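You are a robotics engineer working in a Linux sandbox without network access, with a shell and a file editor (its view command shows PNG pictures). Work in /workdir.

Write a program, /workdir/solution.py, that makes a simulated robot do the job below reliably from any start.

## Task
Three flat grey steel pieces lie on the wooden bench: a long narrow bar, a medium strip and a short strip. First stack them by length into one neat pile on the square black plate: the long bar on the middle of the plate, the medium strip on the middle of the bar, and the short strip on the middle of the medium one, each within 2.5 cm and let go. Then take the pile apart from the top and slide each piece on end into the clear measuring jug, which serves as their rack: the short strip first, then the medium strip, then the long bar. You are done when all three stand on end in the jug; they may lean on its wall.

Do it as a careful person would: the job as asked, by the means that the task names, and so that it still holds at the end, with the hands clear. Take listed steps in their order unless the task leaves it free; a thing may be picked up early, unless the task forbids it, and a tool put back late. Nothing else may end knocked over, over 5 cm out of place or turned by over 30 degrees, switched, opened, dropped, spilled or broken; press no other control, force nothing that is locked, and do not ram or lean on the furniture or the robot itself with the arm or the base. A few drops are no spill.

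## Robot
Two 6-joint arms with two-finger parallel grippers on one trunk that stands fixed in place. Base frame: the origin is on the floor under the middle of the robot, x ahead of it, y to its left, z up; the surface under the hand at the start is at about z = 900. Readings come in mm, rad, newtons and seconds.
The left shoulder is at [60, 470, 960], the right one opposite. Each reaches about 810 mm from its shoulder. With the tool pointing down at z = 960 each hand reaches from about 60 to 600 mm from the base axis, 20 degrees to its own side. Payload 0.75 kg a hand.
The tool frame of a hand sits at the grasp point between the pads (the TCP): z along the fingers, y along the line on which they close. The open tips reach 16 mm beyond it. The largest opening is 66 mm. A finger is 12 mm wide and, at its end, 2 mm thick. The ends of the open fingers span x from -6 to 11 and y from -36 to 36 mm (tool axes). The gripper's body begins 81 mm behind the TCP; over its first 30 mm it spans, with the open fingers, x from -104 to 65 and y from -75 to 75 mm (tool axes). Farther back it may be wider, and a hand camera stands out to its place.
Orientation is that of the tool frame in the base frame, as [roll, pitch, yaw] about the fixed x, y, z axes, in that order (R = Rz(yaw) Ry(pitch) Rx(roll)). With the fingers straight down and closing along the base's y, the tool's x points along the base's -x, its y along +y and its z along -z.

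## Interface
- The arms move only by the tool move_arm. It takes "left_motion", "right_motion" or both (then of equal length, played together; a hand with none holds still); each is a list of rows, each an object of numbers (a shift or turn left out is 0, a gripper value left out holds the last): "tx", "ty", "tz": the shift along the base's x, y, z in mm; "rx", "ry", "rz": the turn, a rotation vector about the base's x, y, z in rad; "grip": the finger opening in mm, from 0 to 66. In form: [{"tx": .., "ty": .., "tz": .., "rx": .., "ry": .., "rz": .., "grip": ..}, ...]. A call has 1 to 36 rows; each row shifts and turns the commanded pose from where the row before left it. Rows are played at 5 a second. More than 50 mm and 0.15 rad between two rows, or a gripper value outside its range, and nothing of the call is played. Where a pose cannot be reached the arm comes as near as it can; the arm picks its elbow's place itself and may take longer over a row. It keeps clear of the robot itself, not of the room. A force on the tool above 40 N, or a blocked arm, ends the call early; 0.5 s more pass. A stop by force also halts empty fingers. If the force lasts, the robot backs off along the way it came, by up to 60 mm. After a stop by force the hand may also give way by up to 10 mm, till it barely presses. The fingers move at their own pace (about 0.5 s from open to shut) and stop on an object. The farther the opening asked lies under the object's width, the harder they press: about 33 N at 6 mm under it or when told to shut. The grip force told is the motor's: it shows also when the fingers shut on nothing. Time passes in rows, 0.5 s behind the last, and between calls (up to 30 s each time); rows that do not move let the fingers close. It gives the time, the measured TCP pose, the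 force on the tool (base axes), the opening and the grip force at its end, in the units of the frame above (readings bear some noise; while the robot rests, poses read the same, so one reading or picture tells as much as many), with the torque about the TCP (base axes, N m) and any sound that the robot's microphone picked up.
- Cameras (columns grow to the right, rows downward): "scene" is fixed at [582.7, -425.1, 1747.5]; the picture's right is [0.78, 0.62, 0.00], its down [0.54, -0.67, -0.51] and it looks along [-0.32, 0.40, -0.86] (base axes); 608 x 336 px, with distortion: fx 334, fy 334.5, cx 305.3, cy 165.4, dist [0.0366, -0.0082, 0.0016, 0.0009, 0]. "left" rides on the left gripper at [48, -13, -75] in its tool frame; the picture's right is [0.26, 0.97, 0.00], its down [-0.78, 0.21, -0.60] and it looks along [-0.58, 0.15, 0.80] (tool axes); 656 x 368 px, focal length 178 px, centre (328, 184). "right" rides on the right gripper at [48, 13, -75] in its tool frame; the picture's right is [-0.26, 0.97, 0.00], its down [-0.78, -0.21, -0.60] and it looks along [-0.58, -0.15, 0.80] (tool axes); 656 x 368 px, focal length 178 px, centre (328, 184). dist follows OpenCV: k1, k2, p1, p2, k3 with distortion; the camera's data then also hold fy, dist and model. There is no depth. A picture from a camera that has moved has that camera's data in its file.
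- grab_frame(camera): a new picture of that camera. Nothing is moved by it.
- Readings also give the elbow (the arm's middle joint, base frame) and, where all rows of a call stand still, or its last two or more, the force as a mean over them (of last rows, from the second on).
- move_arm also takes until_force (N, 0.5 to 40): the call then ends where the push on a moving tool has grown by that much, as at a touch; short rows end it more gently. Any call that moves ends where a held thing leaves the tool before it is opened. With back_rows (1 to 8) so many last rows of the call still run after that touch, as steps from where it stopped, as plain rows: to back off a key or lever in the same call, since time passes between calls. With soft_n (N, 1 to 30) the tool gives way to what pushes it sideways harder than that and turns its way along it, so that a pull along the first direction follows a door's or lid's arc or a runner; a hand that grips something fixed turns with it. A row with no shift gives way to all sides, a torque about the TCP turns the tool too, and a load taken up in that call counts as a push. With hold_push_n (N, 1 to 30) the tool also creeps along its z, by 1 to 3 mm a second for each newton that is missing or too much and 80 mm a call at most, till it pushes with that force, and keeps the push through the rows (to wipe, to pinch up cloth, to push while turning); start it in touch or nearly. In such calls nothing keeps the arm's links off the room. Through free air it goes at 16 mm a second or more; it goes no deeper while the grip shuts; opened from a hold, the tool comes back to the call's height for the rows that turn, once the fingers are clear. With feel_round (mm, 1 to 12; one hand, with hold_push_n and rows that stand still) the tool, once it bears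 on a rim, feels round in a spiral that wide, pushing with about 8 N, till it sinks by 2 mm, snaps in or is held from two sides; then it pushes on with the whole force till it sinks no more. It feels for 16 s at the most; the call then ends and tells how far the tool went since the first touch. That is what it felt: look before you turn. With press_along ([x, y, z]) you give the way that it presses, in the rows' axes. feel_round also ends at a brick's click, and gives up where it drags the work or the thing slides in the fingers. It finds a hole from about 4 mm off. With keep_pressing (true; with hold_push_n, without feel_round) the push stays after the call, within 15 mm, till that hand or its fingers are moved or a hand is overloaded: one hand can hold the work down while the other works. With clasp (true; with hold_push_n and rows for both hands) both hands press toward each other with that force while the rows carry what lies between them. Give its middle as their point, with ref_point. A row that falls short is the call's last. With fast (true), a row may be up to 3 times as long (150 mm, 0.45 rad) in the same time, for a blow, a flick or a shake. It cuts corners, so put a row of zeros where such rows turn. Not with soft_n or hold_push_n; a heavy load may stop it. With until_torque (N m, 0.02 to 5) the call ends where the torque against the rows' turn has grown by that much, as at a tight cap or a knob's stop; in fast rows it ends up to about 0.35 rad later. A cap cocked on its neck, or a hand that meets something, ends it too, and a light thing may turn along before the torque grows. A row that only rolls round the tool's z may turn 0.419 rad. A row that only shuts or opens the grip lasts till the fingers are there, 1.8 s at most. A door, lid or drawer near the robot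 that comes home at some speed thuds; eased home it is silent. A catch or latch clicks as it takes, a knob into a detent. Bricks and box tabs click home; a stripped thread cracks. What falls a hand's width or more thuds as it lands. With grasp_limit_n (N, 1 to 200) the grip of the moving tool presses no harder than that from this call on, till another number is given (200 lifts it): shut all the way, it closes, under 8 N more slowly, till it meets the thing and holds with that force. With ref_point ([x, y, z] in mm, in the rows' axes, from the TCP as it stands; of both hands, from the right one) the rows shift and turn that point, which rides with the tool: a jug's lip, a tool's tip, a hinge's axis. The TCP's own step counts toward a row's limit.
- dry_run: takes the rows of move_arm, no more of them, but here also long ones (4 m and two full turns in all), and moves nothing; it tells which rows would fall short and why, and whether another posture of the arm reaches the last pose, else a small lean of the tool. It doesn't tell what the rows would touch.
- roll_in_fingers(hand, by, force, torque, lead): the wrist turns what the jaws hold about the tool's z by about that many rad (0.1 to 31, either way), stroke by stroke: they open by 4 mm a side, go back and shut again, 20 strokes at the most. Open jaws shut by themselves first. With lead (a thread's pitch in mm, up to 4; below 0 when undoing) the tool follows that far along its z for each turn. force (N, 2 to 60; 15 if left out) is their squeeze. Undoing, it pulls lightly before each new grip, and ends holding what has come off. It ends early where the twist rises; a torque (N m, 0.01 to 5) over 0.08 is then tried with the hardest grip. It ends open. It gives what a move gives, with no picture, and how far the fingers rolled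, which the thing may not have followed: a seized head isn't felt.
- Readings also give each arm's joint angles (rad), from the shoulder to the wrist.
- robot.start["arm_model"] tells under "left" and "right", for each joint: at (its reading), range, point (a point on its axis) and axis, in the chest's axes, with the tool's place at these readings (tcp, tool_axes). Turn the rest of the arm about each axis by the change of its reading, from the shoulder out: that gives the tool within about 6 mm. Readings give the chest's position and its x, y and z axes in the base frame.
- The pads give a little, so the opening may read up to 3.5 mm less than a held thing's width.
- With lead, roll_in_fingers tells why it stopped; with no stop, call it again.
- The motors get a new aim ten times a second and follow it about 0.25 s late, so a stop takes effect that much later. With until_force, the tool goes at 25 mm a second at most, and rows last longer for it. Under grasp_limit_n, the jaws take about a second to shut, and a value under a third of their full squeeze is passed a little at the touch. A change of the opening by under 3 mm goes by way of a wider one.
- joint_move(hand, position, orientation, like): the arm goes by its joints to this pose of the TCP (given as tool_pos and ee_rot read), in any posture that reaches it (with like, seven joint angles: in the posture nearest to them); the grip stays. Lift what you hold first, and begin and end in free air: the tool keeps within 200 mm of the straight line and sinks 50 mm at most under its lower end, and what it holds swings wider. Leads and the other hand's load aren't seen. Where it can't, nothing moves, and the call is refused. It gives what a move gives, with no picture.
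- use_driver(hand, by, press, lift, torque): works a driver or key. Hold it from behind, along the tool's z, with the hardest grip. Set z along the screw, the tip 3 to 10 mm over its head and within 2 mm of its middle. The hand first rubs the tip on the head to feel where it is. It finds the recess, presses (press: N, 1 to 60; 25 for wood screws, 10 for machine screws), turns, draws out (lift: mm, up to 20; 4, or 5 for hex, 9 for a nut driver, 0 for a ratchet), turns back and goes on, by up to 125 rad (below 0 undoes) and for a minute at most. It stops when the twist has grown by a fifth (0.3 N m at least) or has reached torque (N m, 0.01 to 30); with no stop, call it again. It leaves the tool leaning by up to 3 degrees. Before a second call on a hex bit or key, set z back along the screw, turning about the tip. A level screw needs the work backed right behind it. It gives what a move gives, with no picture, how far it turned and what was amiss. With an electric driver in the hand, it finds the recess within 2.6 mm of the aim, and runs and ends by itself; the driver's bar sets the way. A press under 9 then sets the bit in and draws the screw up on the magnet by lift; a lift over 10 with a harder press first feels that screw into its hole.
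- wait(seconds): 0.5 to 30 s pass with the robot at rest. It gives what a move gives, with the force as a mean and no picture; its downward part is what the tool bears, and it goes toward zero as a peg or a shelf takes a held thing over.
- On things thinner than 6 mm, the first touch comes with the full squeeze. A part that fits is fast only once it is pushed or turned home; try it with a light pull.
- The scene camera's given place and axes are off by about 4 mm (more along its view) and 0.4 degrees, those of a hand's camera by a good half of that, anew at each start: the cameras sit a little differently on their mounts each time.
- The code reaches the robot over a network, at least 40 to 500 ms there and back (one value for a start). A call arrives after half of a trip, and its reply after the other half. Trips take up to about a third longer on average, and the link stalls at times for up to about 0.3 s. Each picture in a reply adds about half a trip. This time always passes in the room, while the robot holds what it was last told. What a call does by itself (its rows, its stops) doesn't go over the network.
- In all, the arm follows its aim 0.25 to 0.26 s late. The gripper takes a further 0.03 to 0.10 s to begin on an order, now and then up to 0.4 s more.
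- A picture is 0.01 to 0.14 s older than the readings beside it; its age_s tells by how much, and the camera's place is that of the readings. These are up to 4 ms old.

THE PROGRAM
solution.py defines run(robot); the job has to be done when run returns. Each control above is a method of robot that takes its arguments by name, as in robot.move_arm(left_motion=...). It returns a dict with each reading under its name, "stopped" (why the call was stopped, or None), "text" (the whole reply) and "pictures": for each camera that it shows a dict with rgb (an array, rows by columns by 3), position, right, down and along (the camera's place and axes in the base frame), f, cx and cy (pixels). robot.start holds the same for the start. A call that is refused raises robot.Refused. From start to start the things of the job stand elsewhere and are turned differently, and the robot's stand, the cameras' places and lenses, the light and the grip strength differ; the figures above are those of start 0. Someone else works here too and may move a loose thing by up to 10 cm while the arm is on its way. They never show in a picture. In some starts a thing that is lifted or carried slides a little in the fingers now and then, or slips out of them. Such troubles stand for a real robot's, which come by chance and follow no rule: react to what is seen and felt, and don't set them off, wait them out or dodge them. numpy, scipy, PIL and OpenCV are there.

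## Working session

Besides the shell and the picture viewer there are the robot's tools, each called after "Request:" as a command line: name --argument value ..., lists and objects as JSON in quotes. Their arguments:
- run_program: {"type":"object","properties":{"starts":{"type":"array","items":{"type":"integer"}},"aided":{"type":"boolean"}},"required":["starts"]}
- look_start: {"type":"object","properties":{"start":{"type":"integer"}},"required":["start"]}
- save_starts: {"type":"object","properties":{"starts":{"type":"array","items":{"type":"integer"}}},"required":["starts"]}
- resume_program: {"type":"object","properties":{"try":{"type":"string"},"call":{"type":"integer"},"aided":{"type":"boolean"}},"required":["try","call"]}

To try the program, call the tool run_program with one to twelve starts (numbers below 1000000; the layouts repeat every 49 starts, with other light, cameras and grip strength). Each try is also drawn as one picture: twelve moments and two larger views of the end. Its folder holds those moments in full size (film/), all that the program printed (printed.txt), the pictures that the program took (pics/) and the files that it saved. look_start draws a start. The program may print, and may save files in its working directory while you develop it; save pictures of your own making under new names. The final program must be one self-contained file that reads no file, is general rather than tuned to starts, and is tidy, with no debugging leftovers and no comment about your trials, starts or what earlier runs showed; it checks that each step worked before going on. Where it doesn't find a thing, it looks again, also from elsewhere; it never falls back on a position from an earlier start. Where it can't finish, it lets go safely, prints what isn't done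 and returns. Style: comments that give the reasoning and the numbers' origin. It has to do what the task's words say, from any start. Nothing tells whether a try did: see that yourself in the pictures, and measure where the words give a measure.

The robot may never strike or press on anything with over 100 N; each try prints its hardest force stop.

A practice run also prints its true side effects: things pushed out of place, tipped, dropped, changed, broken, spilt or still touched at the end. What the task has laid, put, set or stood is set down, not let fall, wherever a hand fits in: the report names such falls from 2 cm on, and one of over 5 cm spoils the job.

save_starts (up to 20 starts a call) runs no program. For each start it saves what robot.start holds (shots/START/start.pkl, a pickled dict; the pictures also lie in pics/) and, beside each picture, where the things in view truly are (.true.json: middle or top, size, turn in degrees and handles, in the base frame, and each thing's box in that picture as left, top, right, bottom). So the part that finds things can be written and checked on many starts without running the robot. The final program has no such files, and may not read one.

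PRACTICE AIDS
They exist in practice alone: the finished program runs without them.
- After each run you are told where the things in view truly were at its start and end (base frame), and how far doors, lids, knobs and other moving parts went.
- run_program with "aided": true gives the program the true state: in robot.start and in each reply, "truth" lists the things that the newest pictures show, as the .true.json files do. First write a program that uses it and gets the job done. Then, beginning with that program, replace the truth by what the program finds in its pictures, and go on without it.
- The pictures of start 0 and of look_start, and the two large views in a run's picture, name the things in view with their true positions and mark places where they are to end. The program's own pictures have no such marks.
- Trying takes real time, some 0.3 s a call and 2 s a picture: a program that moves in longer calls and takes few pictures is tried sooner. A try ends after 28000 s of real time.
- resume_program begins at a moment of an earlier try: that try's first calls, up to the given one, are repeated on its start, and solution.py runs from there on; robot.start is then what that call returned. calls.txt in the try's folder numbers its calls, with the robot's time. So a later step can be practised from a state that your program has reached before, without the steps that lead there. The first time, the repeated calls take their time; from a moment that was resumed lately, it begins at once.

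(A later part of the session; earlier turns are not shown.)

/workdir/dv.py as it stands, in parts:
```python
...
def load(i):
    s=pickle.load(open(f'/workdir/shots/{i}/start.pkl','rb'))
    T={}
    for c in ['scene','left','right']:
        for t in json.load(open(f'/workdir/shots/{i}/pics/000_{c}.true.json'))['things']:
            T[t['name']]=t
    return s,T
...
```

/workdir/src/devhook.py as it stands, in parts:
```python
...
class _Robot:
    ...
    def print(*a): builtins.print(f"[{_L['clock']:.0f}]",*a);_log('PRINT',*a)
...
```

View /workdir/runs/043_start38/film.png

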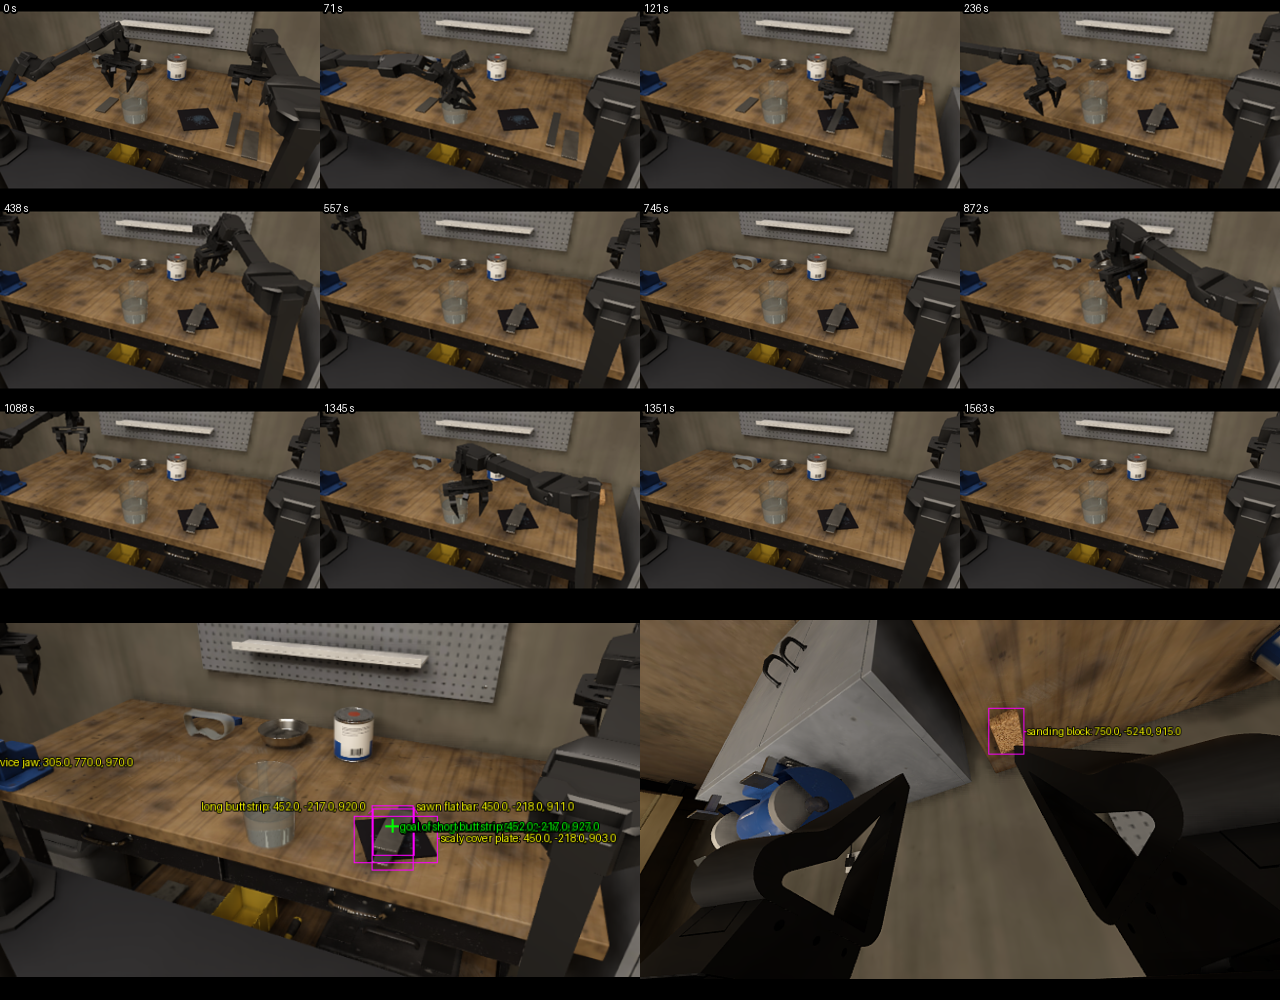

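```bash
cd /workdir; grep -n "relay?\|\] drag" -A1 runs/043_start38/log.txt | cut -c1-200| head; cat o1.txt o2.txt | tail -20; sed -n 1,354p src/p3.py
```

```text
57:[117   161]   relay? short strip ['173.40', 'left', 'middle', '']
58-[117   161] pick  left short strip 0.00 
--
75:[156   211]   relay? short strip ['136.92', 'left', 'drag', '1']
76:[156   211] drag  left short strip 1
77-[158   216]   travel left [319. 225. 969.] yt[-103.   -0.] off [0.8 1.  1.3] room 44 el 94
28 ['unseen long bar 0.62 vis 1.00', 'unseen medium strip 0.62 vis 0.90']
66 ['unseen medium strip 0.77 vis 1.00']
70 ['unseen plate 0.76 vis 0.93']
72 ['unseen plate 0.77 vis 0.90']
153 ['unseen long bar 0.75 vis 1.00']
165 ['unseen medium strip 0.65 vis 0.92', 'unseen plate 0.70 vis 0.94']
227 ['unseen medium strip 0.77 vis 0.93']
229 ['unseen plate 0.78 vis 0.96']
233 ['WRONG jug 0.89 vis 0.02 err 26 [514.9 108.3   0. ]']
[[0.55, 1.63], [0.87, 1.77], [1.0, 2.23], [1.0, 7.8]]
25 ['unseen medium strip 0.62 vis 0.94']
61 ['unseen short strip 0.62 vis 0.91']
65 ['unseen plate 0.75 vis 0.94']
67 ['unseen plate 0.72 vis 0.94']
168 ['unseen plate 0.65 vis 0.91']
172 ['unseen plate 0.67 vis 0.94']
192 ['unseen plate 0.71 vis 0.93']
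214 ['unseen medium strip 0.73 vis 0.92']
224 ['unseen long bar 0.69 vis 0.94', 'unseen plate 0.76 vis 1.00']
[[0.6, 1.64], [0.92, 1.75], [1.0, 2.1], [1.0, 3.62]]


# ---------------------------------------------------------------------------------- planning

# Costs are counted so that LIMIT is what cannot be done, and a second handling costs RELAY.
LIMIT, RELAY = 100.0, 40.0
TILTS = np.arange(-20, 46, 5) * DEG
HOVER = 45.0  # how far back along the fingers the hand stops for a last look
# On a pile the fingertips stay this far above a piece below that they could pinch as well.
SPARE = 2.5
# How far from its end a piece is pinched to let it swivel. More is safer against slipping, but the
# fingers then go deeper into the jug, and the weight has less leverage.
INSET = {SHORT: 20.0, MEDIUM: 28.0, BAR: 55.0}
PROPPED = 0.65  # the share of its weight that is on that pinch while the far end still rests
HANG = 15 * DEG  # how far short of the vertical the pads' friction leaves a piece that hangs
# Where a piece's foot and the pinch on it go, from the jug's axis away from the hand. Down the middle
# the fingers have most room, and at this lean each piece settles against the far wall. The foot of
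# the next one slides down its face, swivelling in the fingers, so that they come to lean like books.
# A hand that has to tilt far needs the pinch farther on, or its fingers would meet the near rim.
FOOT, PINCHES = -12.0, (8.0, 18.0, 28.0)
# The gripper's rail, the housing ahead of it, and the camera behind.
HAND_BODY = np.concatenate([block((-25, 25), (-75, 75), (-81, -115), (2, 7, 2)),
                            block((-104, -60), (-25, 25), (-81, -135), (2, 3, 2)),
                            block((42, 65), (-30, 30), (-68, -111), (2, 3, 2))])
CAMERA_EDGE = block((65, 65), (-30, 30), (-68, -68), (1, 3, 1))  # the body's lowest part under a tilt


def over(value, easy, limit):
    """A cost that is 0 up to `easy` and reaches LIMIT at `limit`."""
    return LIMIT * np.maximum((value - easy) / (limit - easy), 0) ** 2


def outside(*beyond):
    """The signed distance to a box, from how far a point lies beyond it in each direction."""
    return np.sqrt(sum(np.maximum(b, 0) ** 2 for b in beyond)) + np.minimum(np.maximum.reduce(beyond), 0)


def finger_points(opening):
    """Points along the fingers' outer edges."""
    z = np.arange(16, -66, -9.0)
    x0, x1, _, y = (np.interp(-z, -FINGER[:, 0], FINGER[:, k]) for k in range(1, 5))
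    return np.concatenate([np.stack([x, side * (opening / 2 + y), z], -1) for x in (x0, x1) for side in (-1, 1)])


def backed_off(T, distance):
    return shifted(T, -np.asarray(distance)[..., None] * T[..., :3, 2])


def pinch(place, height, flip, tilt, offset):
    """The pose that pinches a piece `offset` ahead of its middle with the fingertips at `height`."""
    yaw = place[..., 2] + flip
    T = hand_pose(place * [1, 1, 0] + heading(yaw) * np.asarray(offset)[..., None], yaw, tilt, Held.TIPS)
    return shifted(T, UP * (height - tip_height(T))[..., None])


class Planner:
    """Chooses grips, places and ways by what they cost in reach and in room around the jug."""

    def __init__(self, world, pictures):
        self.world = world
        self.lenses = {source: Picture(source, data) for source, data in pictures.items()}
        self.random = np.random.default_rng(0)
        self.bare = None  # where the bench is free, in squares of 10 mm
        self.vain_grips, self.past_drags = [], []  # poses from which a second try promises little

    # -- single poses

    def jug_distance(self, points, hollow=False):
        """How far points are from the jug; with `hollow`, points that belong inside it or over it."""
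        world = self.world
        top = max(JUG_RIM, world.jug_content)
        if JUG not in world.lying:  # not found yet: keep above its height
            return outside(points[..., 2] - top, 200 - points[..., 0])
        x, y, z = np.moveaxis(points - world.frame(JUG)[:3, 3], -1, 0)
        radius = np.hypot(x, y)
        wall = radius - jug_radius(np.minimum(z, JUG_RIM))
        if hollow:  # fingers that come to rest on the rim just end the way down a little early
            distance = outside(-wall - WALL, z - JUG_RIM)
            return np.maximum(distance, distance / 2)
        distance = outside(wall, z - top)
        aside = np.abs(wrap(BEARINGS[:, None] - BEARINGS[world.handle_bearings()])).min(1)
        index = np.round(np.arctan2(y, x) / BEARINGS[1]).astype(int)
        for half_turns, reach, low, high in ((0, HANDLE_REACH, 930, 1041), (1, SPOUT_REACH, 1025, JUG_RIM)):
            k = (index + half_turns * len(BEARINGS) // 2) % len(BEARINGS)
            out = radius * np.cos(aside)[k]
            distance = np.minimum(distance, outside(np.maximum(out - reach, RIM_RADIUS - out),
                                                    radius * np.sin(aside)[k] - 12, np.maximum(z - high, low - z)))
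        return distance

    def room(self, side, T, opening, held=None, hollow=False):
        """The least distance of the hand, its load and the arm from the jug."""
        arm = self.world.arms[side]
        points = finger_points(opening)
        if held:
            points = np.concatenate([points, carry(held.frame, body(held.name, (9, 2, 1)))])
        wrist, elbow = arm.wrist(T)[..., None, :], arm.elbow(arm.joints(T))[..., None, :]
        links = np.concatenate([wrist + np.linspace(0, 1, 9)[:, None] * (elbow - wrist),
                                wrist + np.array([[35.0], [70.0]]) * T[..., None, :3, 2],
                                elbow + np.array([[0.15], [0.3], [0.45]]) * (arm.shoulder - elbow)], -2)
        return np.minimum.reduce([self.jug_distance(carry(T, points), hollow).min(-1),
                                  self.jug_distance(carry(T, HAND_BODY)).min(-1),
                                  self.jug_distance(links).min(-1) - 38])  # the links' radius

    def strain(self, side, T):
        """The cost of coming near a joint's stop, a straight wrist or a straight elbow.

        With the elbow bent by under 45 degrees, friction alone reads as nearly the 40 N that stop a move.
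        """
        arm = self.world.arms[side]
        _, rise, elbow, roll, bend, spin = np.moveaxis(self.world.joints(side, T), -1, 0) / DEG
        to_wrist = arm.wrist(T) - arm.shoulder
        return (over(rise, 18, 10.5) + over(elbow, 52, 20) + over(elbow, 28, 21) + over(elbow, 135, 155)
                + over(length(to_wrist), arm.upper + arm.fore - 5, arm.upper + arm.fore + 15)
                + over(length(to_wrist[..., :2]), 150, 80) + over(bend, 28, 12) + over(bend, 114, 125)
                + over(np.abs(roll), 110, 160) + over(np.abs(spin), 120, 168))

    def overload(self, side, T, load):
        """The cost of a load that the shoulder can barely lift there, or only lower."""
        return 25 * np.maximum(self.world.arms[side].burden(T, load) - LIFTS + 0.5, 0)

    def cost(self, side, T, opening, held=None, hollow=False, room=28.0):
        cost = np.array(self.strain(side, T))
        near = cost < 4 * LIMIT  # the rest is out of the question anyway
        cost[near] += over(self.room(side, T[near], opening, held, hollow), room, -5 if hollow else 2)
        lowest = carry(T[near], CAMERA_EDGE)
        cost[near] += over((lowest[..., 2] - self.world.ground(lowest)).min(-1), 5, -5)
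        if held:  # the pads hold 0.09 N m or more, which is the bar's weight 18 mm off them
            cost += over(length((T[..., :3, :3] @ (held.frame[:3, 3] - Held.TIPS))[..., :2]), 14, 40)
            cost += self.overload(side, T, WEIGHT[held.name])
        return cost

    def hovering(self, side, T, opening, held=None):
        """The cost of poses that the hand comes to along its fingers."""
        return np.maximum(self.cost(side, T, opening, held), self.cost(side, backed_off(T, HOVER), opening, held))

    # -- grips and places

    def tip_level(self, name):
        """The height that the fingertips go down to beside a piece."""
        under = self.world.lying[name][0]
        return under if under < BENCH + 0.5 else under + SPARE

    def finger_room(self, name, T):
        """How much free space lies beside a piece where the fingers come down, on either side."""
        along, side, gap = grid([-14, 0, 12], [1, -1], np.arange(1, 25))
        yaw = yaw_and_tilt(T)[0]
        points = carry(pose(turn(2, yaw), carry(T, Held.TIPS[None])[..., 0, :]),
                       np.stack([along, side * (SIZE[name][1] / 2 + gap), 0 * gap], -1))
        points = points.reshape(yaw.shape + (3, 2, 24, 3))
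        edges = self.world.height_at(name, points[..., 1:2, :, :1, :]) - SIZE[name][2]
        return np.cumprod((self.world.ground(points, [name]) < edges + SPARE + 0.5).all(-3), -1).sum(-1)

    def flush(self, name, T):
        """Whether fingers that reach below a piece could also pinch another one under it."""
        edges = block((-8, 8), (-SIZE[name][1] / 2, SIZE[name][1] / 2), (0, 0))
        edges = carry(pose(turn(2, yaw_and_tilt(T)[0]), carry(T, Held.TIPS[None])[0]), edges)
        return (self.world.ground(edges, [name, PLATE], margin=5) > BENCH).any()

    def grips(self, side, name, places, height, offset):
        """The poses and costs of pinching a piece at `places`: by place, by side and by tilt."""
        T = pinch(np.asarray(places)[..., None, None, :], height, np.array([[0], [np.pi]]), TILTS, offset)
        cost = self.hovering(side, T, min(SIZE[name][1] + 16, OPEN))
        if offset:  # it is to be stood up from there
            share, tilt = grid([0.9, 0.3, -0.4], np.array([10, 35, 60]) * DEG)
            tops = self.arc(T[..., :1, :, :], SIZE[name][0] - INSET[name], share, tilt, np.ones(1))[..., 0, :, :]
            top = self.cost(side, tops, SIZE[name][1]) + 3 * self.overload(side, tops, WEIGHT[name]) + 8 * (0.9 - share)
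            cost = np.maximum(cost, top.min(-1, keepdims=True))
        cost += self.overload(side, T, WEIGHT[name] * (PROPPED if offset else 1))
        # Nearly upright fingers hold best, and the camera sees most.
        return T, cost + ((TILTS - 10 * DEG) / (8 * DEG)) ** 2

    def picks(self, side, name, offset):
        """Like grips, for a piece as it lies among its neighbours. If it leans on one, the hand leans with it."""
        place, frame = self.world.place(name), self.world.frame(name)
        T, cost = self.grips(side, name, place, self.tip_level(name), offset)
        T = frame @ np.linalg.inv(pose(turn(2, place[2]), frame[:3, 3])) @ T
        cost = np.maximum(cost, self.hovering(side, T, min(SIZE[name][1] + 16, OPEN)))
        cost += sum(RELAY * (length((T - vain)[..., :3, 3]) < 20) for vain in self.vain_grips)
        return T, cost + over(self.finger_room(name, T).min(-1), 17, 5)

    def end_offset(self, name):
        return INSET[name] - SIZE[name][0] / 2

    def crowding(self, name, places, but=()):
        """The cost of laying a piece at `places` for how near it comes to other things."""
        points = carry(pose(turn(2, places[..., 2]), places * [1, 1, 0] + UP * (BENCH + 35)), body(name, (12, 3, 1)))
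        cost = over(self.jug_distance(points).min(-1), 25, 3)
        for other in self.world.flat_things([name, *but]):
            cost = cost + over(self.world.gap(other, points).min(-1), 26, 5)
        return cost

    def pile_height(self, name):
        """The height of a piece's underside in the finished pile."""
        return BENCH + SIZE[PLATE][2] + sum(SIZE[n][2] for n in PIECES[:PIECES.index(name)])

    def map_bench(self, picture):
        """Note where the bench is free but for the job's flat things, by a scene picture."""
        points = np.stack(np.meshgrid(np.arange(80) * 10, np.arange(-60, 61) * 10, BENCH, indexing="ij"), -1)[:, :, 0]
        pixels = picture.pixels(self.world.camera(picture), points)
        wood = (picture.grey(sample(picture.rgb, pixels)) < 0.5) & (sample(picture.blind(None, [], 0), pixels) < 0.2)
        self.bare = wood | (self.world.ground(points, margin=14) > BENCH)

    def bare_share(self, points):
        """The share of the points (..., k, 3) that lie on free bench."""
        x, y = np.round(points[..., 0] / 10).astype(int), np.round(points[..., 1] / 10).astype(int) + 60
        return self.bare[np.clip(x, 0, 79), np.clip(y, 0, 120)].mean(-1)

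    def footprint(self, name, places, grown):
        return carry(pose(turn(2, places[..., 2]), places * [1, 1, 0]), body(name, (9, 3, 1), grown))

    def free_spots(self, name, near):
        """Places on bare wood, amid the things, where a piece can lie; the nearest first."""
        spots = np.stack(grid(np.arange(320, 621, 30), np.arange(-400, 441, 30), np.arange(0, 180, 30) * DEG), -1)
        spots = spots[(self.crowding(name, spots) < 1) & (self.bare_share(self.footprint(name, spots, 12.0)) > 0.93)]
        if not len(spots):
            raise Stuck(f"there is no room to lay the {name} down")
        return spots[np.argsort(length(spots[:, :2] - near[:2]))[:700]]

    def laying(self, side, held, spots):
        """How a piece in the hand is laid on the spots, either way round.

        Returns the poses that hold it flat there, those that stand it on its foot first, and the costs.
        """
        spots = spots[:, None] + np.array([[0], [np.pi]]) * UP
        if not held.hangs:
            flat = pinch(spots, BENCH, 0.0, held.swing + np.pi / 2, -held.ahead)
            return flat, None, self.hovering(side, flat, OPEN, held)
        flat = pinch(spots[..., None, :], BENCH, 0.0, TILTS, -held.ahead)
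        cost = self.hovering(side, flat, OPEN) + np.abs(TILTS - 15 * DEG) * 10
        flat = np.take_along_axis(flat, cost.argmin(-1)[..., None, None, None], -3)[..., 0, :, :]
        feet = spots * [1, 1, 0] + heading(spots[..., 2]) * SIZE[held.name][0] / 2 + UP * (BENCH + 2)
        upright = hand_pose(feet, spots[..., 2], held.swing + HANG, held.foot)
        return flat, upright, cost.min(-1) + self.cost(side, shifted(upright, 30 * UP), SIZE[held.name][1], held)

    def drags(self, name):
        """Ways to drag a piece: the points pressed on, their shifts, and the places reached."""
        place = self.world.place(name)
        # Pressed off its middle, a piece goes straight only along its length.
        kinds = [(0, eighth) for eighth in range(8)] + [(end, eighth) for end in (-0.3, 0.3) for eighth in (0, 4)]
        offset, eighth, distance = np.array([(*kind, distance) for kind in kinds for distance in (40, 80, 120)]).T
        shifts = heading(place[2] + eighth * np.pi / 4) * distance[:, None]
        return place * [1, 1, 0] + heading(place[2]) * SIZE[name][0] * offset[:, None], shifts, place + shifts

    def dragging(self, side, name):
        """The first poses and the costs of the drags, with shut fingers: by drag, by yaw and by tilt."""
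        world, place = self.world, self.world.place(name)
        points, shifts, ends = self.drags(name)
        yaws = world.arms[side].bearing(place) + np.arange(-3, 4)[:, None] * 30 * DEG
        tilts = np.arange(-20, 21, 10) * DEG  # flatter fingers slide over the steel
        T = pinch(points[:, None, None], world.height_at(name, points)[:, None, None], yaws, tilts, 0.0)
        cost = np.maximum.reduce([self.hovering(side, shifted(T, part * shifts[:, None, None]), 0.0)
                                  for part in (0, 0.5, 1)]) + ((tilts - 5 * DEG) / (10 * DEG)) ** 2
        cost += sum(RELAY * (apart(T, past) < 25) for past in self.past_drags)
        # On its way the piece must not come nearer to anything that it does not pass over.
        under = [other for other in world.flat_things([name]) if name in world.lying_on(other)]
        crowding = self.crowding(name, place + np.linspace(0, 1, 6)[:, None, None] * shifts, under)
        free = crowding.max(0) < max(crowding[0, 0] + 10, 50)
        free &= self.bare_share(self.footprint(name, ends, 0.0)) > 0.8
        beside = [other for other in under if other != PLATE]
        left_on = sum(np.mean(world.gap(other, self.footprint(name, ends, 12.0)) < 0, -1) for other in beside)
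        return T, cost + np.where(free, crowding[-1] + 2 * LIMIT * left_on + length(shifts) / 10, np.inf)[:, None, None]

    def relay(self, name, onward):
        """The best first move of a piece toward a place from which it can go on at the cost `onward`.

        It is carried by its middle, or hanging by its end, or dragged. Returns the cost in all, the arm,
        the kind of move, its detail, and the free spots with the cost of going on from each.
        """
        place, end = self.world.place(name), self.end_offset(name)
        spots = self.free_spots(name, place)
        count, places = len(spots), np.concatenate([spots, self.drags(name)[2]])
        swings = np.array([10, 30]) * DEG
        middles, ends, hanging = {}, {}, {}
        for side in self.world.arms:
            middles[side] = self.grips(side, name, places, BENCH, 0.0)[1].min(-2)
            ends[side] = self.grips(side, name, places, BENCH, end)[1].min((-2, -1))
            hanging[side] = np.array([self.laying(side, Held(name, s, -end, 0.0), spots)[2].min(-1) for s in swings])
        # A place may also serve as the start of further moves. A piece held by its middle keeps the
        # hand's tilt; one held by its end does not, but standing it up is as much trouble again.
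        ahead = onward(places) + np.zeros(len(places))
        for side in 2 * list(self.world.arms):
            by_tilt = (middles[side] + ahead[:, None])[:count].min(0)
            ahead = np.minimum.reduce([ahead, RELAY + (middles[side] + by_tilt).min(-1),
                                       2 * RELAY + ends[side] + (hanging[side] + ahead[:count]).min()])
        ahead, dragged = ahead[:count] + np.abs(wrap(spots[:, 2] - place[2], np.pi)) * 2, ahead[count:]
        choices, far = [], length((spots - place)[:, :2]) / 40
        for side in self.world.arms:
            by_tilt = (middles[side][:count] + (ahead + far)[:, None]).min(0)
            by_swing = (hanging[side] + ahead + far).min(-1)
            by_drag = self.dragging(side, name)[1].min((-2, -1)) + dragged
            swing = swings[by_swing.argmin()]
            choices += [((self.picks(side, name, 0.0)[1] + by_tilt).min(), side, "middle", by_tilt),
                        (self.picks(side, name, end)[1].min() + RELAY + by_swing.min(), side, "end", swing),
                        (by_drag.min() + RELAY, side, "drag", by_drag.argmin())]
        return *min(choices, key=lambda choice: choice[0]), spots, ahead

    def piling(self, side, name, place):
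        """The cost of putting a piece on the pile, by the tilt of the hand."""
        return self.grips(side, name, place, self.pile_height(name), 0.0)[1].min(-2)

    def pile_yaw(self):
        """The pile's direction that makes building it and taking it apart cheapest."""
        world = self.world
        places = np.stack(grid(*world.place(PLATE)[:2, None], np.arange(0, 180, 6) * DEG), -1)
        total = self.crowding(BAR, places, [PLATE])
        racking = {side: self.rack_yaw(side)[0] for side in world.arms}
        for name in PIECES:
            height = self.pile_height(name)
            pick = {side: self.picks(side, name, 0.0)[1].min(-2) for side in world.arms}
            put = {side: self.piling(side, name, places) for side in world.arms}
            any_put = np.minimum.reduce([cost.min(-1) for cost in put.values()])
            relayed = RELAY + min(min(cost.min() for cost in pick.values()), LIMIT) + any_put
            total += np.minimum.reduce([(pick[side] + put[side]).min(-1) for side in world.arms] + [relayed])
            for side in world.arms:
                end = self.grips(side, name, places, height + SPARE, self.end_offset(name))[1].min((-2, -1))
                racking[side] = racking[side] + np.minimum(end, RELAY + any_put)
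        return places[np.argmin(total + np.minimum.reduce(list(racking.values()))), 2]

    # -- standing a piece up and into the jug

    @staticmethod
    def arc(grip, reach, share, tilt, part=np.arange(1, 13) / 12):
        """Poses that raise a pinched end until the piece hangs, while the hand tilts to `tilt`.

        With `share` 1 the hand swings about the far end, `reach` away; with less, that end
        slides along. The last sixth of the way lifts it off.
        """
        yaw, first = yaw_and_tilt(grip[..., None, :, :])
        angle = np.minimum(part * 1.2, 1) * 65 * DEG
        height = reach * np.sin(angle) + np.maximum(part * 6 - 5, 0) * (reach * (1 - np.sin(65 * DEG)) + 22)
        ahead = np.asarray(share)[..., None] * reach * (1 - np.cos(angle))
        points = carry(grip, Held.TIPS[None]) + heading(yaw) * ahead[..., None] + UP * height[:, None]
        return hand_pose(points, yaw, first + (np.asarray(tilt)[..., None] - first) * part, Held.TIPS)

    def lift(self, side, name, grip, swing):
        """The best arc from a grip, which comes as near to the swing wanted as there is room for."""
        tilts = np.r_[np.linspace(yaw_and_tilt(grip)[1], swing + HANG, 4), np.array([10, 35, 60]) * DEG]
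        share, tilt = grid([0.9, 0.6, 0.3, 0, -0.4], tilts)
        arcs = self.arc(grip, SIZE[name][0] - INSET[name], share, tilt)
        overload = self.overload(side, arcs, WEIGHT[name] * np.where(np.arange(12) < 9, PROPPED, 1))
        cost = (self.cost(side, arcs, SIZE[name][1]).mean(-1) + 3 * overload[:, 2:].max(-1) + 8 * (0.9 - share)
                + np.maximum(6 * (swing + HANG - tilt), 60 * (tilt - swing - HANG)))
        return arcs[np.argmin(cost)]

    def retilt(self, side, T, held, tilt):
        """A pose near T, as high or higher, in which the hand can take on this tilt with its load."""
        *shift, turned = grid([-220, -130, -60, 0, 60], [-120, -60, 0, 60, 120], [0, 40, 90],
                              np.arange(-3, 4) * 20 * DEG)
        tips, shift = carry(T, Held.TIPS[None]), np.stack(shift, -1)
        poses = hand_pose(tips + shift @ turn(2, self.world.arms[side].bearing(tips[0])).T,
                          yaw_and_tilt(T)[0] + turned, tilt, Held.TIPS)
        cost = self.cost(side, poses, SIZE[held.name][1], held, room=40) + self.astray(poses, held)
        return poses[np.argmin(cost + length(shift) / 10 + np.abs(turned) * 10)]
```

```bash
cd /workdir; export OMP_NUM_THREADS=1; sed -n 57,84p runs/043_start38/log.txt | sed -E 's/(jug|pla|lon|med)\[[^]]*\] ?//g' | cut -c1-190; python - <<'E'
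import pickle,numpy as np
np.set_printoptions(precision=1,suppress=True)
L=pickle.load(open('runs/043_start38/log.pkl','rb'))
for i in range(166,174):
    k,kw,r=L['calls'][i];m=kw.get('left_motion');print(i,k,{a:b for a,b in kw.items() if 'motion' not in a},m and (len(m),np.array([[x.get(c,0) for c in('tx','ty','tz')] for x in m]).sum(0)),r.get('left_tool_pos'),[ (t['centre'],t['yaw'],t['tilt']) for t in r.get('truth',[]) if 'short' in t['name']])
E
python lk.py runs/043_start38 0 21 22 23
```

```text
[117   161]   relay? short strip ['173.40', 'left', 'middle', '']
[117   161] pick  left short strip 0.00 
[120   169]   travel right [ 460. -560. 1180.] yt[-13.  31.] off [ 0.4 -1.7  1.8] room 477 el 69
[123   175]   travel left [391. 188. 961.] yt[ 1. 15.] off [-0.7  1.3 -0.5] room 31 el 86
[124   175]   look#17 left cam [ 1.1 -2.   1.3] conf f,sho  seen sho sho[-5.1 -0.7  0.5] H3 0.1s
[125   177]   grip (np.float64(66.0),) -> 65.8
[134   185]   lower -> -1.3 off [ 0.  -0.1 -1.2] el 90
[135   185]   look#18 left cam [-3.7 -0.5  1.9] conf f,sho  seen sho sho[-2.9  0.3  0.4] H3 0.1s
[136   187]   grip (0, 200.0) -> 49.4
[138   190] lay_down  left  
[138   190] put  left 
[141   197]   travel left [328. 244. 962.] yt[-120.   15.] off [ 1.8  0.1 -0.1] room 90 el 98 held err [-3.4  0.2  0.4] tilt 1 z [942.0, 952.0]
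[142   197]   look#19 left cam [ 1.1  0.8 -1.3] conf   seen  H3 0.1s
[151   206]   lower -> -1.1 off [ 0.3 -0.5 -1.1] el 103 held err [-2.7  0.4 -1. ] tilt 0 z [900.0, 908.0]
[151   206] let_go  left
[152   207]   grip (66,) -> 65.7
[155   211]   grip (66.0,) -> 65.7
[156   211]   look#20 left cam [0.4 1.1 1.5] conf f,jug,sho  seen sho sho[-2.8  0.5  0.8] H3 0.1s
[156   211]   relay? short strip ['136.92', 'left', 'drag', '1']
[156   211] drag  left short strip 1
[158   216]   travel left [319. 225. 969.] yt[-103.   -0.] off [0.8 1.  1.3] room 44 el 94
[159   216]   look#21 left cam [ 0.2  2.  -0.4] conf f,jug,med,sho  seen sho sho[-2.3  2.   0.8] H3 0.1s
[160   218]   grip (3,) -> 2.6
[169   227]   lower -> 0.5 off [0.8 0.  0.6] el 99
[173   234]   grip (66.0,) -> 66.2
[174   234]   look#22 left cam [-0.  -0.6 -0.2] conf f sho=0.15/161 seen  <[900.  -0.   0.] t180 z0.0>sho[ 263.4 -472.1   24.8] H3 0.2s
[174   234] take_stock 
[177   243]   travel left [ 300.  560. 1180.] yt[21. 11.] off [-0.1  0.3  0.5] room 449 el 79
166 move_arm {} (1, array([-2.4, -0.3, -3.5])) [320.4, 215.4, 925.1] [([323.0, 229.0, 904.0], 59.0, 0)]
167 move_arm {} (1, array([-1.3, -0.5, -2.6])) [320.4, 215.4, 925.1] [([323.0, 229.0, 904.0], 59.0, 0)]
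168 move_arm {} (1, array([0. , 0. , 3.4])) [320.3, 215.4, 925.2] [([323.0, 229.0, 904.0], 59.0, 0)]
169 move_arm {'hold_push_n': 8, 'press_along': [0, 0, -1]} (14, array([-39.4, -72.5,   5. ])) [278.2, 144.9, 914.4] [([268.0, 176.0, 148.0], 177.0, 102)]
170 move_arm {} (4, array([-0.2,  0.4, 44.8])) [278.5, 143.9, 947.1] [([17.0, 634.0, 4.0], -145.0, 180)]
171 move_arm {} (2, array([-0.7,  1.5, 12.3])) [277.3, 145.7, 958.6] [([17.0, 634.0, 4.0], -145.0, 180)]
172 move_arm {'grasp_limit_n': 200.0} (1, array([0, 0, 0])) [277.3, 146.0, 960.1] [([17.0, 634.0, 4.0], -145.0, 180)]
173 grab_frame {'camera': 'left'} None None [([17.0, 634.0, 4.0], -145.0, 180)]
```

View /workdir/dev/a.png

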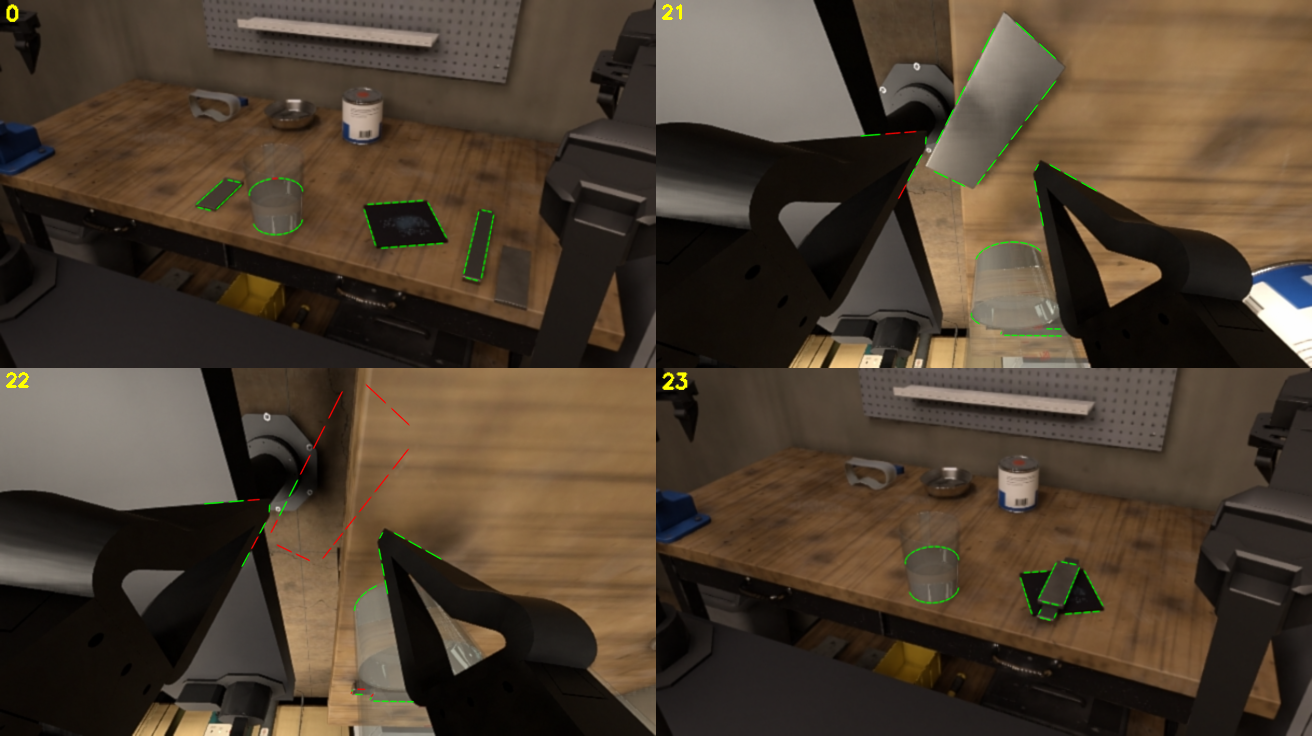

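```bash
cd /workdir; export OMP_NUM_THREADS=1; sed -n 1,40p t1.py | cut -c1-220; sed -n 395,508p src/p3.py; sed -n 1,75p mock.py | cut -c1-260
```

```text
exec(open('src/p1.py').read());exec(open('src/p2.py').read())
import pickle,time,sys
from dv import load,mont
np.set_printoptions(precision=1,suppress=True,linewidth=200)
TN={BAR:'sawn flat bar',MEDIUM:'long butt strip',SHORT:'short butt strip',PLATE:'scaly cover plate',JUG:'water jug'}
def tplace(T,n):
    t=T[TN[n]];c=np.array(t['centre'],float);a=np.radians(t['yaw'])
    if n==JUG:c=c-14.5*heading(a)
    return np.array([c[0],c[1],a])
def show(w,pic,s=1):
    im=cv2.resize(pic.rgb[:,:,::-1].clip(0,255).astype(np.uint8),None,fx=s,fy=s,interpolation=cv2.INTER_CUBIC)
    for n in list(w.lying)+([None] if pic.source!='scene' else []):
        o=w.outline(pic,n) if n else w.fingertips(pic);px,nr=w.view(pic,o,w.state);off,st,sh=pic.snap(px,nr,2,o.contrast,w.blind(pic,n) if n else pic.blind(None,[],0))
        for p,a,b in zip(px,st,sh):
            if b: cv2.polylines(im,[np.round(((p+.5)*s-.5)*16).astype(np.int32)],False,(0,255,0) if a>.45 else (0,0,255),1,cv2.LINE_AA,4)
    return im
def errs(w,T): return ' '.join(f"{n[:3]}{(lambda d:np.r_[d[:2],wrap(d[2],np.pi/(2 if n==PLATE else 1))/DEG*(n!=JUG)])(w.place(n)-tplace(T,n))}" for n in w.lying)
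if __name__=='__main__':
  ims=[]
  for i in (0,4,13,27):
    s,_=load(i);L=pickle.load(open(f'runs/008_start{i}/log.pkl','rb'));w=World({h:Arm(h,s) for h in('left','right')})
    for n in (PLATE,JUG)+PIECES: w.put(n,tplace(L[0]['T'],n)+[3,-3,.02])
    for k,l in enumerate(L):
        t0=time.time();w.readings={h:a.reading(l['state']) for h,a in w.arms.items()}
        pic=Picture(l['cam'],l['pic'],l['state'].get(l['cam']+'_gripper_width',66));w.prepare(pic);c0=w.camera(pic);f=w.refine(pic,w.align(pic));c1=w.camera(pic)
        if k%4==0 or k<2: print(i,l['cam'][0],'d',(c1-c0)[:3,3],'%.1f'%(length((c1-c0)[:3,:3].ravel())/1.41/DEG),{(n or 'f')[:3]:round(float(v),1) for n,v in f.items()},errs(w,l['T']),'%.1fs'%(time.time()-t0))
        if k in(0,1,14) and i!=4: ims.append(show(w,pic))
  cv2.imwrite('dev/a.png',mont([cv2.resize(m,(656,368)) for m in ims],3))
    @staticmethod
    def astray(T, held):
        """The cost of leaving the bench's middle, for the robot's mast or for the clutter at the back."""
        if not held:
            return over(length(T[..., :2, 3]), 240, 130)
        points = carry(T @ held.frame, body(held.name, (3, 1, 1)))
        return over(points[..., 1, 0], 320, 120) + over(points[..., 0].max(-1), 660, 860)

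    def home(self, side):
        """A pose out of the other arm's way, in which this arm hides little from the scene camera."""
        world, scene = self.world, self.lenses["scene"]
        points = np.array([[x, 560 if side == "left" else -560, 1180] for x in (300, 230, 380, 460)], float)
        poses = hand_pose(points, world.arms[side].bearing(points), (points[:, 0] - 210) / 8 * DEG)
        pixels = scene.pixels(scene.told, WORKTOP)
        return min(poses, key=lambda T: sample(scene.blind(scene.told, world.arm_shapes(side, T), 4), pixels).sum())

    def lookouts(self, name):
        """Arms and poses from which the hands' cameras search a thing's whereabouts, the most telling first."""
        world = self.world
        x0, x1, y0, y1 = world.whereabouts(name)
        places = [x0, y0, 0] + self.random.beta([2, 2, 1], [2, 2, 1], (400, 3)) * [x1 - x0, y1 - y0, np.pi]
        places = places[self.jug_distance(places * [1, 1, 0] + UP * (BENCH + 20)) > 0] if JUG in world.lying else places
        points = self.footprint(PLATE if name == JUG else name, places, 6.0)[:, ::2] + UP * BENCH
        heights = [1130, 1210] if name == JUG else [1050, 1130, 1210]  # over a jug whose place is in doubt
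        x, y, z, turned, tilt = grid(np.arange(200, 601, 80), np.arange(-540, 541, 90), heights,
                                     np.array([-35, 0, 35]) * DEG, np.array([-10, 10, 30]) * DEG)
        views, shown = [], []
        for side, arm in world.arms.items():
            lens, tips = self.lenses[side], np.stack([x, y, z], -1)
            blind = lens.blind(arm.mount, lens.foreground(), 8)
            poses = hand_pose(tips, arm.bearing(tips) + turned, tilt)
            for T in poses[self.cost(side, poses, OPEN, room=60) + self.astray(poses, None) < 10]:
                camera = T @ arm.mount
                rays = camera[:3, 3] - points
                # Near and steep enough for some 3 mm a pixel, and not behind the jug's water.
                clear = ((rays ** 2).sum(-1) < 620 * rays[..., 2]) & (sample(blind, lens.pixels(camera, points)) < 0.2)
                if name != JUG:
                    clear &= length((points + rays * 50 / rays[..., 2:] - world.place(JUG))[..., :2]) > RIM_RADIUS
                views.append((side, T))
                shown.append(clear.all(-1))
        shown = np.array(shown)
        while shown.size and shown.sum(1).max() > 4:
            best = np.argmax(shown.sum(1))
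            shown = shown[:, ~shown[best]]
            yield views[best]

    def viewpoint(self, side, point, held, opening, avoid=()):
        """A pose from which the hand's camera sees `point`, unlike the views in `avoid`."""
        arm = self.world.arms[side]
        # The fingers hide the picture's lower half, and a load its middle.
        distance, aside, turned, tilt = grid([230, 280, 340, 420], np.array([-35, 35] if held else [-30, 0, 30]) * DEG,
                                             np.arange(-2, 3) * 22 * DEG, np.arange(-10, 51, 10) * DEG)
        sight = np.stack([-0.17 * np.cos(aside), np.sin(aside), np.cos(aside)], -1)
        T = hand_pose(point, arm.bearing(point) + turned, tilt, arm.mount[:3, 3] + sight * distance[:, None])
        cost = self.cost(side, T, opening, held, room=60) + over(self.floor_room(T, held), 50, 15)
        cost += self.astray(T, held) + distance / 40 + (np.abs(aside) + np.abs(turned)) * 4 + (tilt / (20 * DEG)) ** 2
        for other in avoid:
            cost += 40 * np.exp(-(length(T[:, :3, 3] - other[:3, 3]) / 150) ** 2)
        best = np.argmin(cost)
        return T[best] if cost[best] < LIMIT else None

    def route(self, side, start, goal, held, opening):
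        """A smooth way from one pose to another, as closely spaced poses.

        It is a Bezier curve in radius, bearing and height about the shoulder, and in the hand's
        yaw and tilt. Its three inner points are found by trying ever smaller random changes.
        """
        arm = self.world.arms[side]

        def polar(T):
            yaw, tilt = yaw_and_tilt(T)
            bearing = arm.bearing(T[:3, 3])
            return np.array([length((T[:3, 3] - arm.shoulder)[:2]), bearing, T[2, 3], wrap(yaw - bearing), tilt])

        ends = np.array([polar(start), polar(goal)])

        def curve(inner, count):
            t = np.linspace(0, 1, count)[:, None]
            weights = np.array([1, 4, 6, 4, 1]) * t ** np.arange(5) * (1 - t) ** np.arange(4, -1, -1)
            radius, bearing, z, spin, tilt = np.moveaxis(weights[:, 1:4] @ inner + weights[:, ::4] @ ends, -1, 0)
            points = arm.shoulder * [1, 1, 0] + heading(bearing) * radius[..., None] + UP * z[..., None]
            return hand_pose(points, bearing + spin, tilt)

        def trouble(T):
            return (self.cost(side, T, opening, held, room=60) + over(self.floor_room(T, held), 32, 2)
                    + self.astray(T, held))

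        def price(inner):
            T = curve(inner, 24)
            steps, cost = strides(T), trouble(T)
            along = 1 + np.minimum(cost[..., 1:] + cost[..., :-1], 5000) / 12
            if not held:
                return (steps * along).sum(-1) + cost.max(-1)
            # A load is kept low, in case it slips, and is raised where the shoulder can do that.
            along = along + np.maximum(T[..., 1:, 2, 3] - max(ends[:, 2]), 0) / 200
            raising = np.maximum(np.diff(arm.joints(T)[..., 1]), 0) * self.overload(side, T, WEIGHT[held.name])[..., 1:]
            return (steps * along + 300 * raising).sum(-1) + cost.max(-1)

        straight = ends[0] + np.array([[0.25], [0.5], [0.75]]) * (ends[1] - ends[0])
        best = straight
        if trouble(curve(straight, 24)).max() > 3 and apart(start, goal) > 30:
            size = np.array([90, 0.12, 90, 0.25, 0.25])
            higher, nearer, tilted = grid([0, 60, 150, 250, 380], [0, -100, -220, 120], [0, 0.35])
            tried = straight + np.stack([nearer, 0 * higher, higher, 0 * higher, tilted], -1)[:, None]
            for scale in (1, 0.8, 0.6, 0.45, 0.3, 0.2, 0.12):
                elite = tried[np.argsort(price(tried))[:4]]
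                changes = self.random.normal(size=(80, 3, 5)) * (self.random.random((80, 3, 5)) < 0.5)
                tried = np.concatenate([elite, np.repeat(elite, 20, 0) + scale * size * changes])
            best = tried[np.argmin(price(tried))]
        way = curve(best, 401)
        cost = trouble(way[::5])
        if cost.max() > 1.3 * max(cost[0], cost[-1], LIMIT):
            raise Stuck(f"the {side} arm has no free way")
        return way
"""Logic test with a kinematic stand-in: python mock.py first last seed [-q] [-n: no troubles] [-v]"""
import sys,time,traceback,copy
exec(open('final.py').read())
from dv import load
np.set_printoptions(precision=1,suppress=True,linewidth=200)
TN={BAR:'sawn flat bar',MEDIUM:'long butt strip',SHORT:'short butt strip',PLATE:'scaly cover plate',JUG:'water jug'}
def tplace(T,n):
    t=T[TN[n]];c=np.array(t['centre'],float);a=np.radians(t['yaw'])
    if n==JUG:c=c-14.5*heading(a)
    return np.array([c[0],c[1],a])
G={}
def ev(*a):
    G['ev'].append(' '.join(str(x) for x in a))
    if '-v' in sys.argv: print('   ',*a)
class R:
    Refused=RuntimeError
    def __init__(s,start): s.start=start
    def grab_frame(s,camera): return s.start
def sync(w):
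    t=G['t'];w.lying={}
    for n in t.lying: w.put(n,t.place(n),1.)
    w.handle_votes=-20.*(np.abs(wrap(BEARINGS-t.place(JUG)[2]))>6*DEG)
def study(w,pic,wanted):
    sync(w);return {n for n in wanted if n in G['t'].lying}
World.study=study
World.gauge=lambda w,pic,held:held
Hand.picture=lambda s:type('P',(),{})()
Hand.slack=lambda s,a:(np.full(6,1e-9),np.zeros(6))
def free(t,n,pl):
    p=Planner(t,{});pts=carry(pose(turn(2,pl[2]),pl*[1,1,0]+UP*935),body(n,(12,3,1))) if n!=JUG else pl*[1,1,0]+ring(62,935)
    if pts[:,0].min()<290 or pts[:,0].max()>(700 if n!=JUG else 680) or np.abs(pts[:,1]).max()>520: return False
    if n!=JUG and p.jug_distance(pts).min()<5: return False
    return all(t.gap(o,pts).min()>4 for o in t.flat_things([n]))
def disturb():
    t,rng=G['t'],G['rng']
    for _ in range(50):
        n=rng.choice([n for n in t.lying if n==JUG or ((t.lying[n][0]==BENCH or '-w' in sys.argv) and not t.lying_on(n)) or n==PLATE and '-w' in sys.argv])
        if n==PLATE and t.lying_on(n):
            pl=t.place(n)+np.r_[heading(rng.uniform(0,7))[:2]*rng.uniform(40,100),rng.uniform(-.3,.3)];u=copy.deepcopy(t);u.moved_to(n,pl);riders=t.lying_on(n);v=copy.deepcopy(u)
            for m in riders+[n]: del v.lying[m]
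            if all(free(v,m,u.place(m)) for m in riders+[n]): t.moved_to(n,pl);ev('MOVED pile',pl);return
            continue
        pl=t.place(n)+np.r_[heading(rng.uniform(0,7))[:2]*rng.uniform(40,100),rng.uniform(-.4,.4)]
        if free(t,n,pl): t.put(n,pl,1.);ev('MOVED',n,pl);return
def call(s,rows,driven=0.,**o):
    w,t,rng=s.world,G['t'],G['rng'];G['calls']+=1
    if 'grip' in rows[0]:
        g=rows[0]['grip'];s.width=g
        if g==0:
            if not s.held:
                tips=carry(s.pose,Held.TIPS[None])[0]
                n=[n for n in t.flat_things([PLATE]) if t.gap(n,tips)<0][-1];del t.lying[n];s.width=SIZE[n][1]
            else: s.width=SIZE[s.held.name][1]
        return None
    T=w.readings[s.side];p=Planner(t,{})
    for r in rows:
        T0=T;T=nudged(T,np.array([r.get(k,0) for k in('tx','ty','tz','rx','ry','rz')]))
        ins=length((carry(T,Held.TIPS[None])[0]-t.frame(JUG)[:3,3])[:2])<50;room=p.room(s.side,T,s.width,s.held,ins)
        wh=lambda:'/'.join([f.name for f in traceback.extract_stack() if f.filename=='<string>'][3:-2])
        if s.held:
            k=wh().split('/');k='/'.join([x for x in k if x in('pick','put','stand_up','slide_in','lay_down','back_off','travel','inspect','sink')]);prop=k=='stand_up' and p.floor_room(T,None)<SIZE[s.held.name][0]-INSET[s.held.name]-20
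            ex=s.arm.burden(T,WEIGHT[s.held.name]*(PROPPED if prop else 1))-LIFTS;up=(s.arm.joints(T)-s.arm.joints(T0))[1]*1000
            if ex>0:
                e=G['ex'].setdefault(s.held.name[:3]+':'+k,[0,0]);e[0]=max(e[0],ex);e[1]+=max(up,0)*(ex>.15)
        if room<G['room']: G['room']=float(room);G['rw']=wh()+' z%.0f w%.0f t%.0f'%(T[2,3],s.width,yaw_and_tilt(T)[1]/DEG)
        if G['calls']>12 and p.strain(s.side,T)>G['strain']: G['strain']=float(p.strain(s.side,T));G['sw']=wh()
    w.readings[s.side]=T;s.aim=s.angles
    if s.held and len(rows)>2 and rng.random()<G['slip'] and p.floor_room(T,None)>10:
        n=s.held.name;c=(T@s.held.frame)[:3,3];s.held=None;w.lose(n,c);s.width=0
        if length((c-t.place(JUG))[:2])<45: ev('SLIP into jug',n)
        else:
            for k in range(200):
                pl=np.r_[c[:2]+rng.normal(size=2)*(20+k/3),rng.uniform(0,3.2)]
                if free(t,n,pl) or (k<3 and t.gap(PLATE,pl)<-20): break
            t.put(n,pl,1.);ev('SLIP',n,pl)
```

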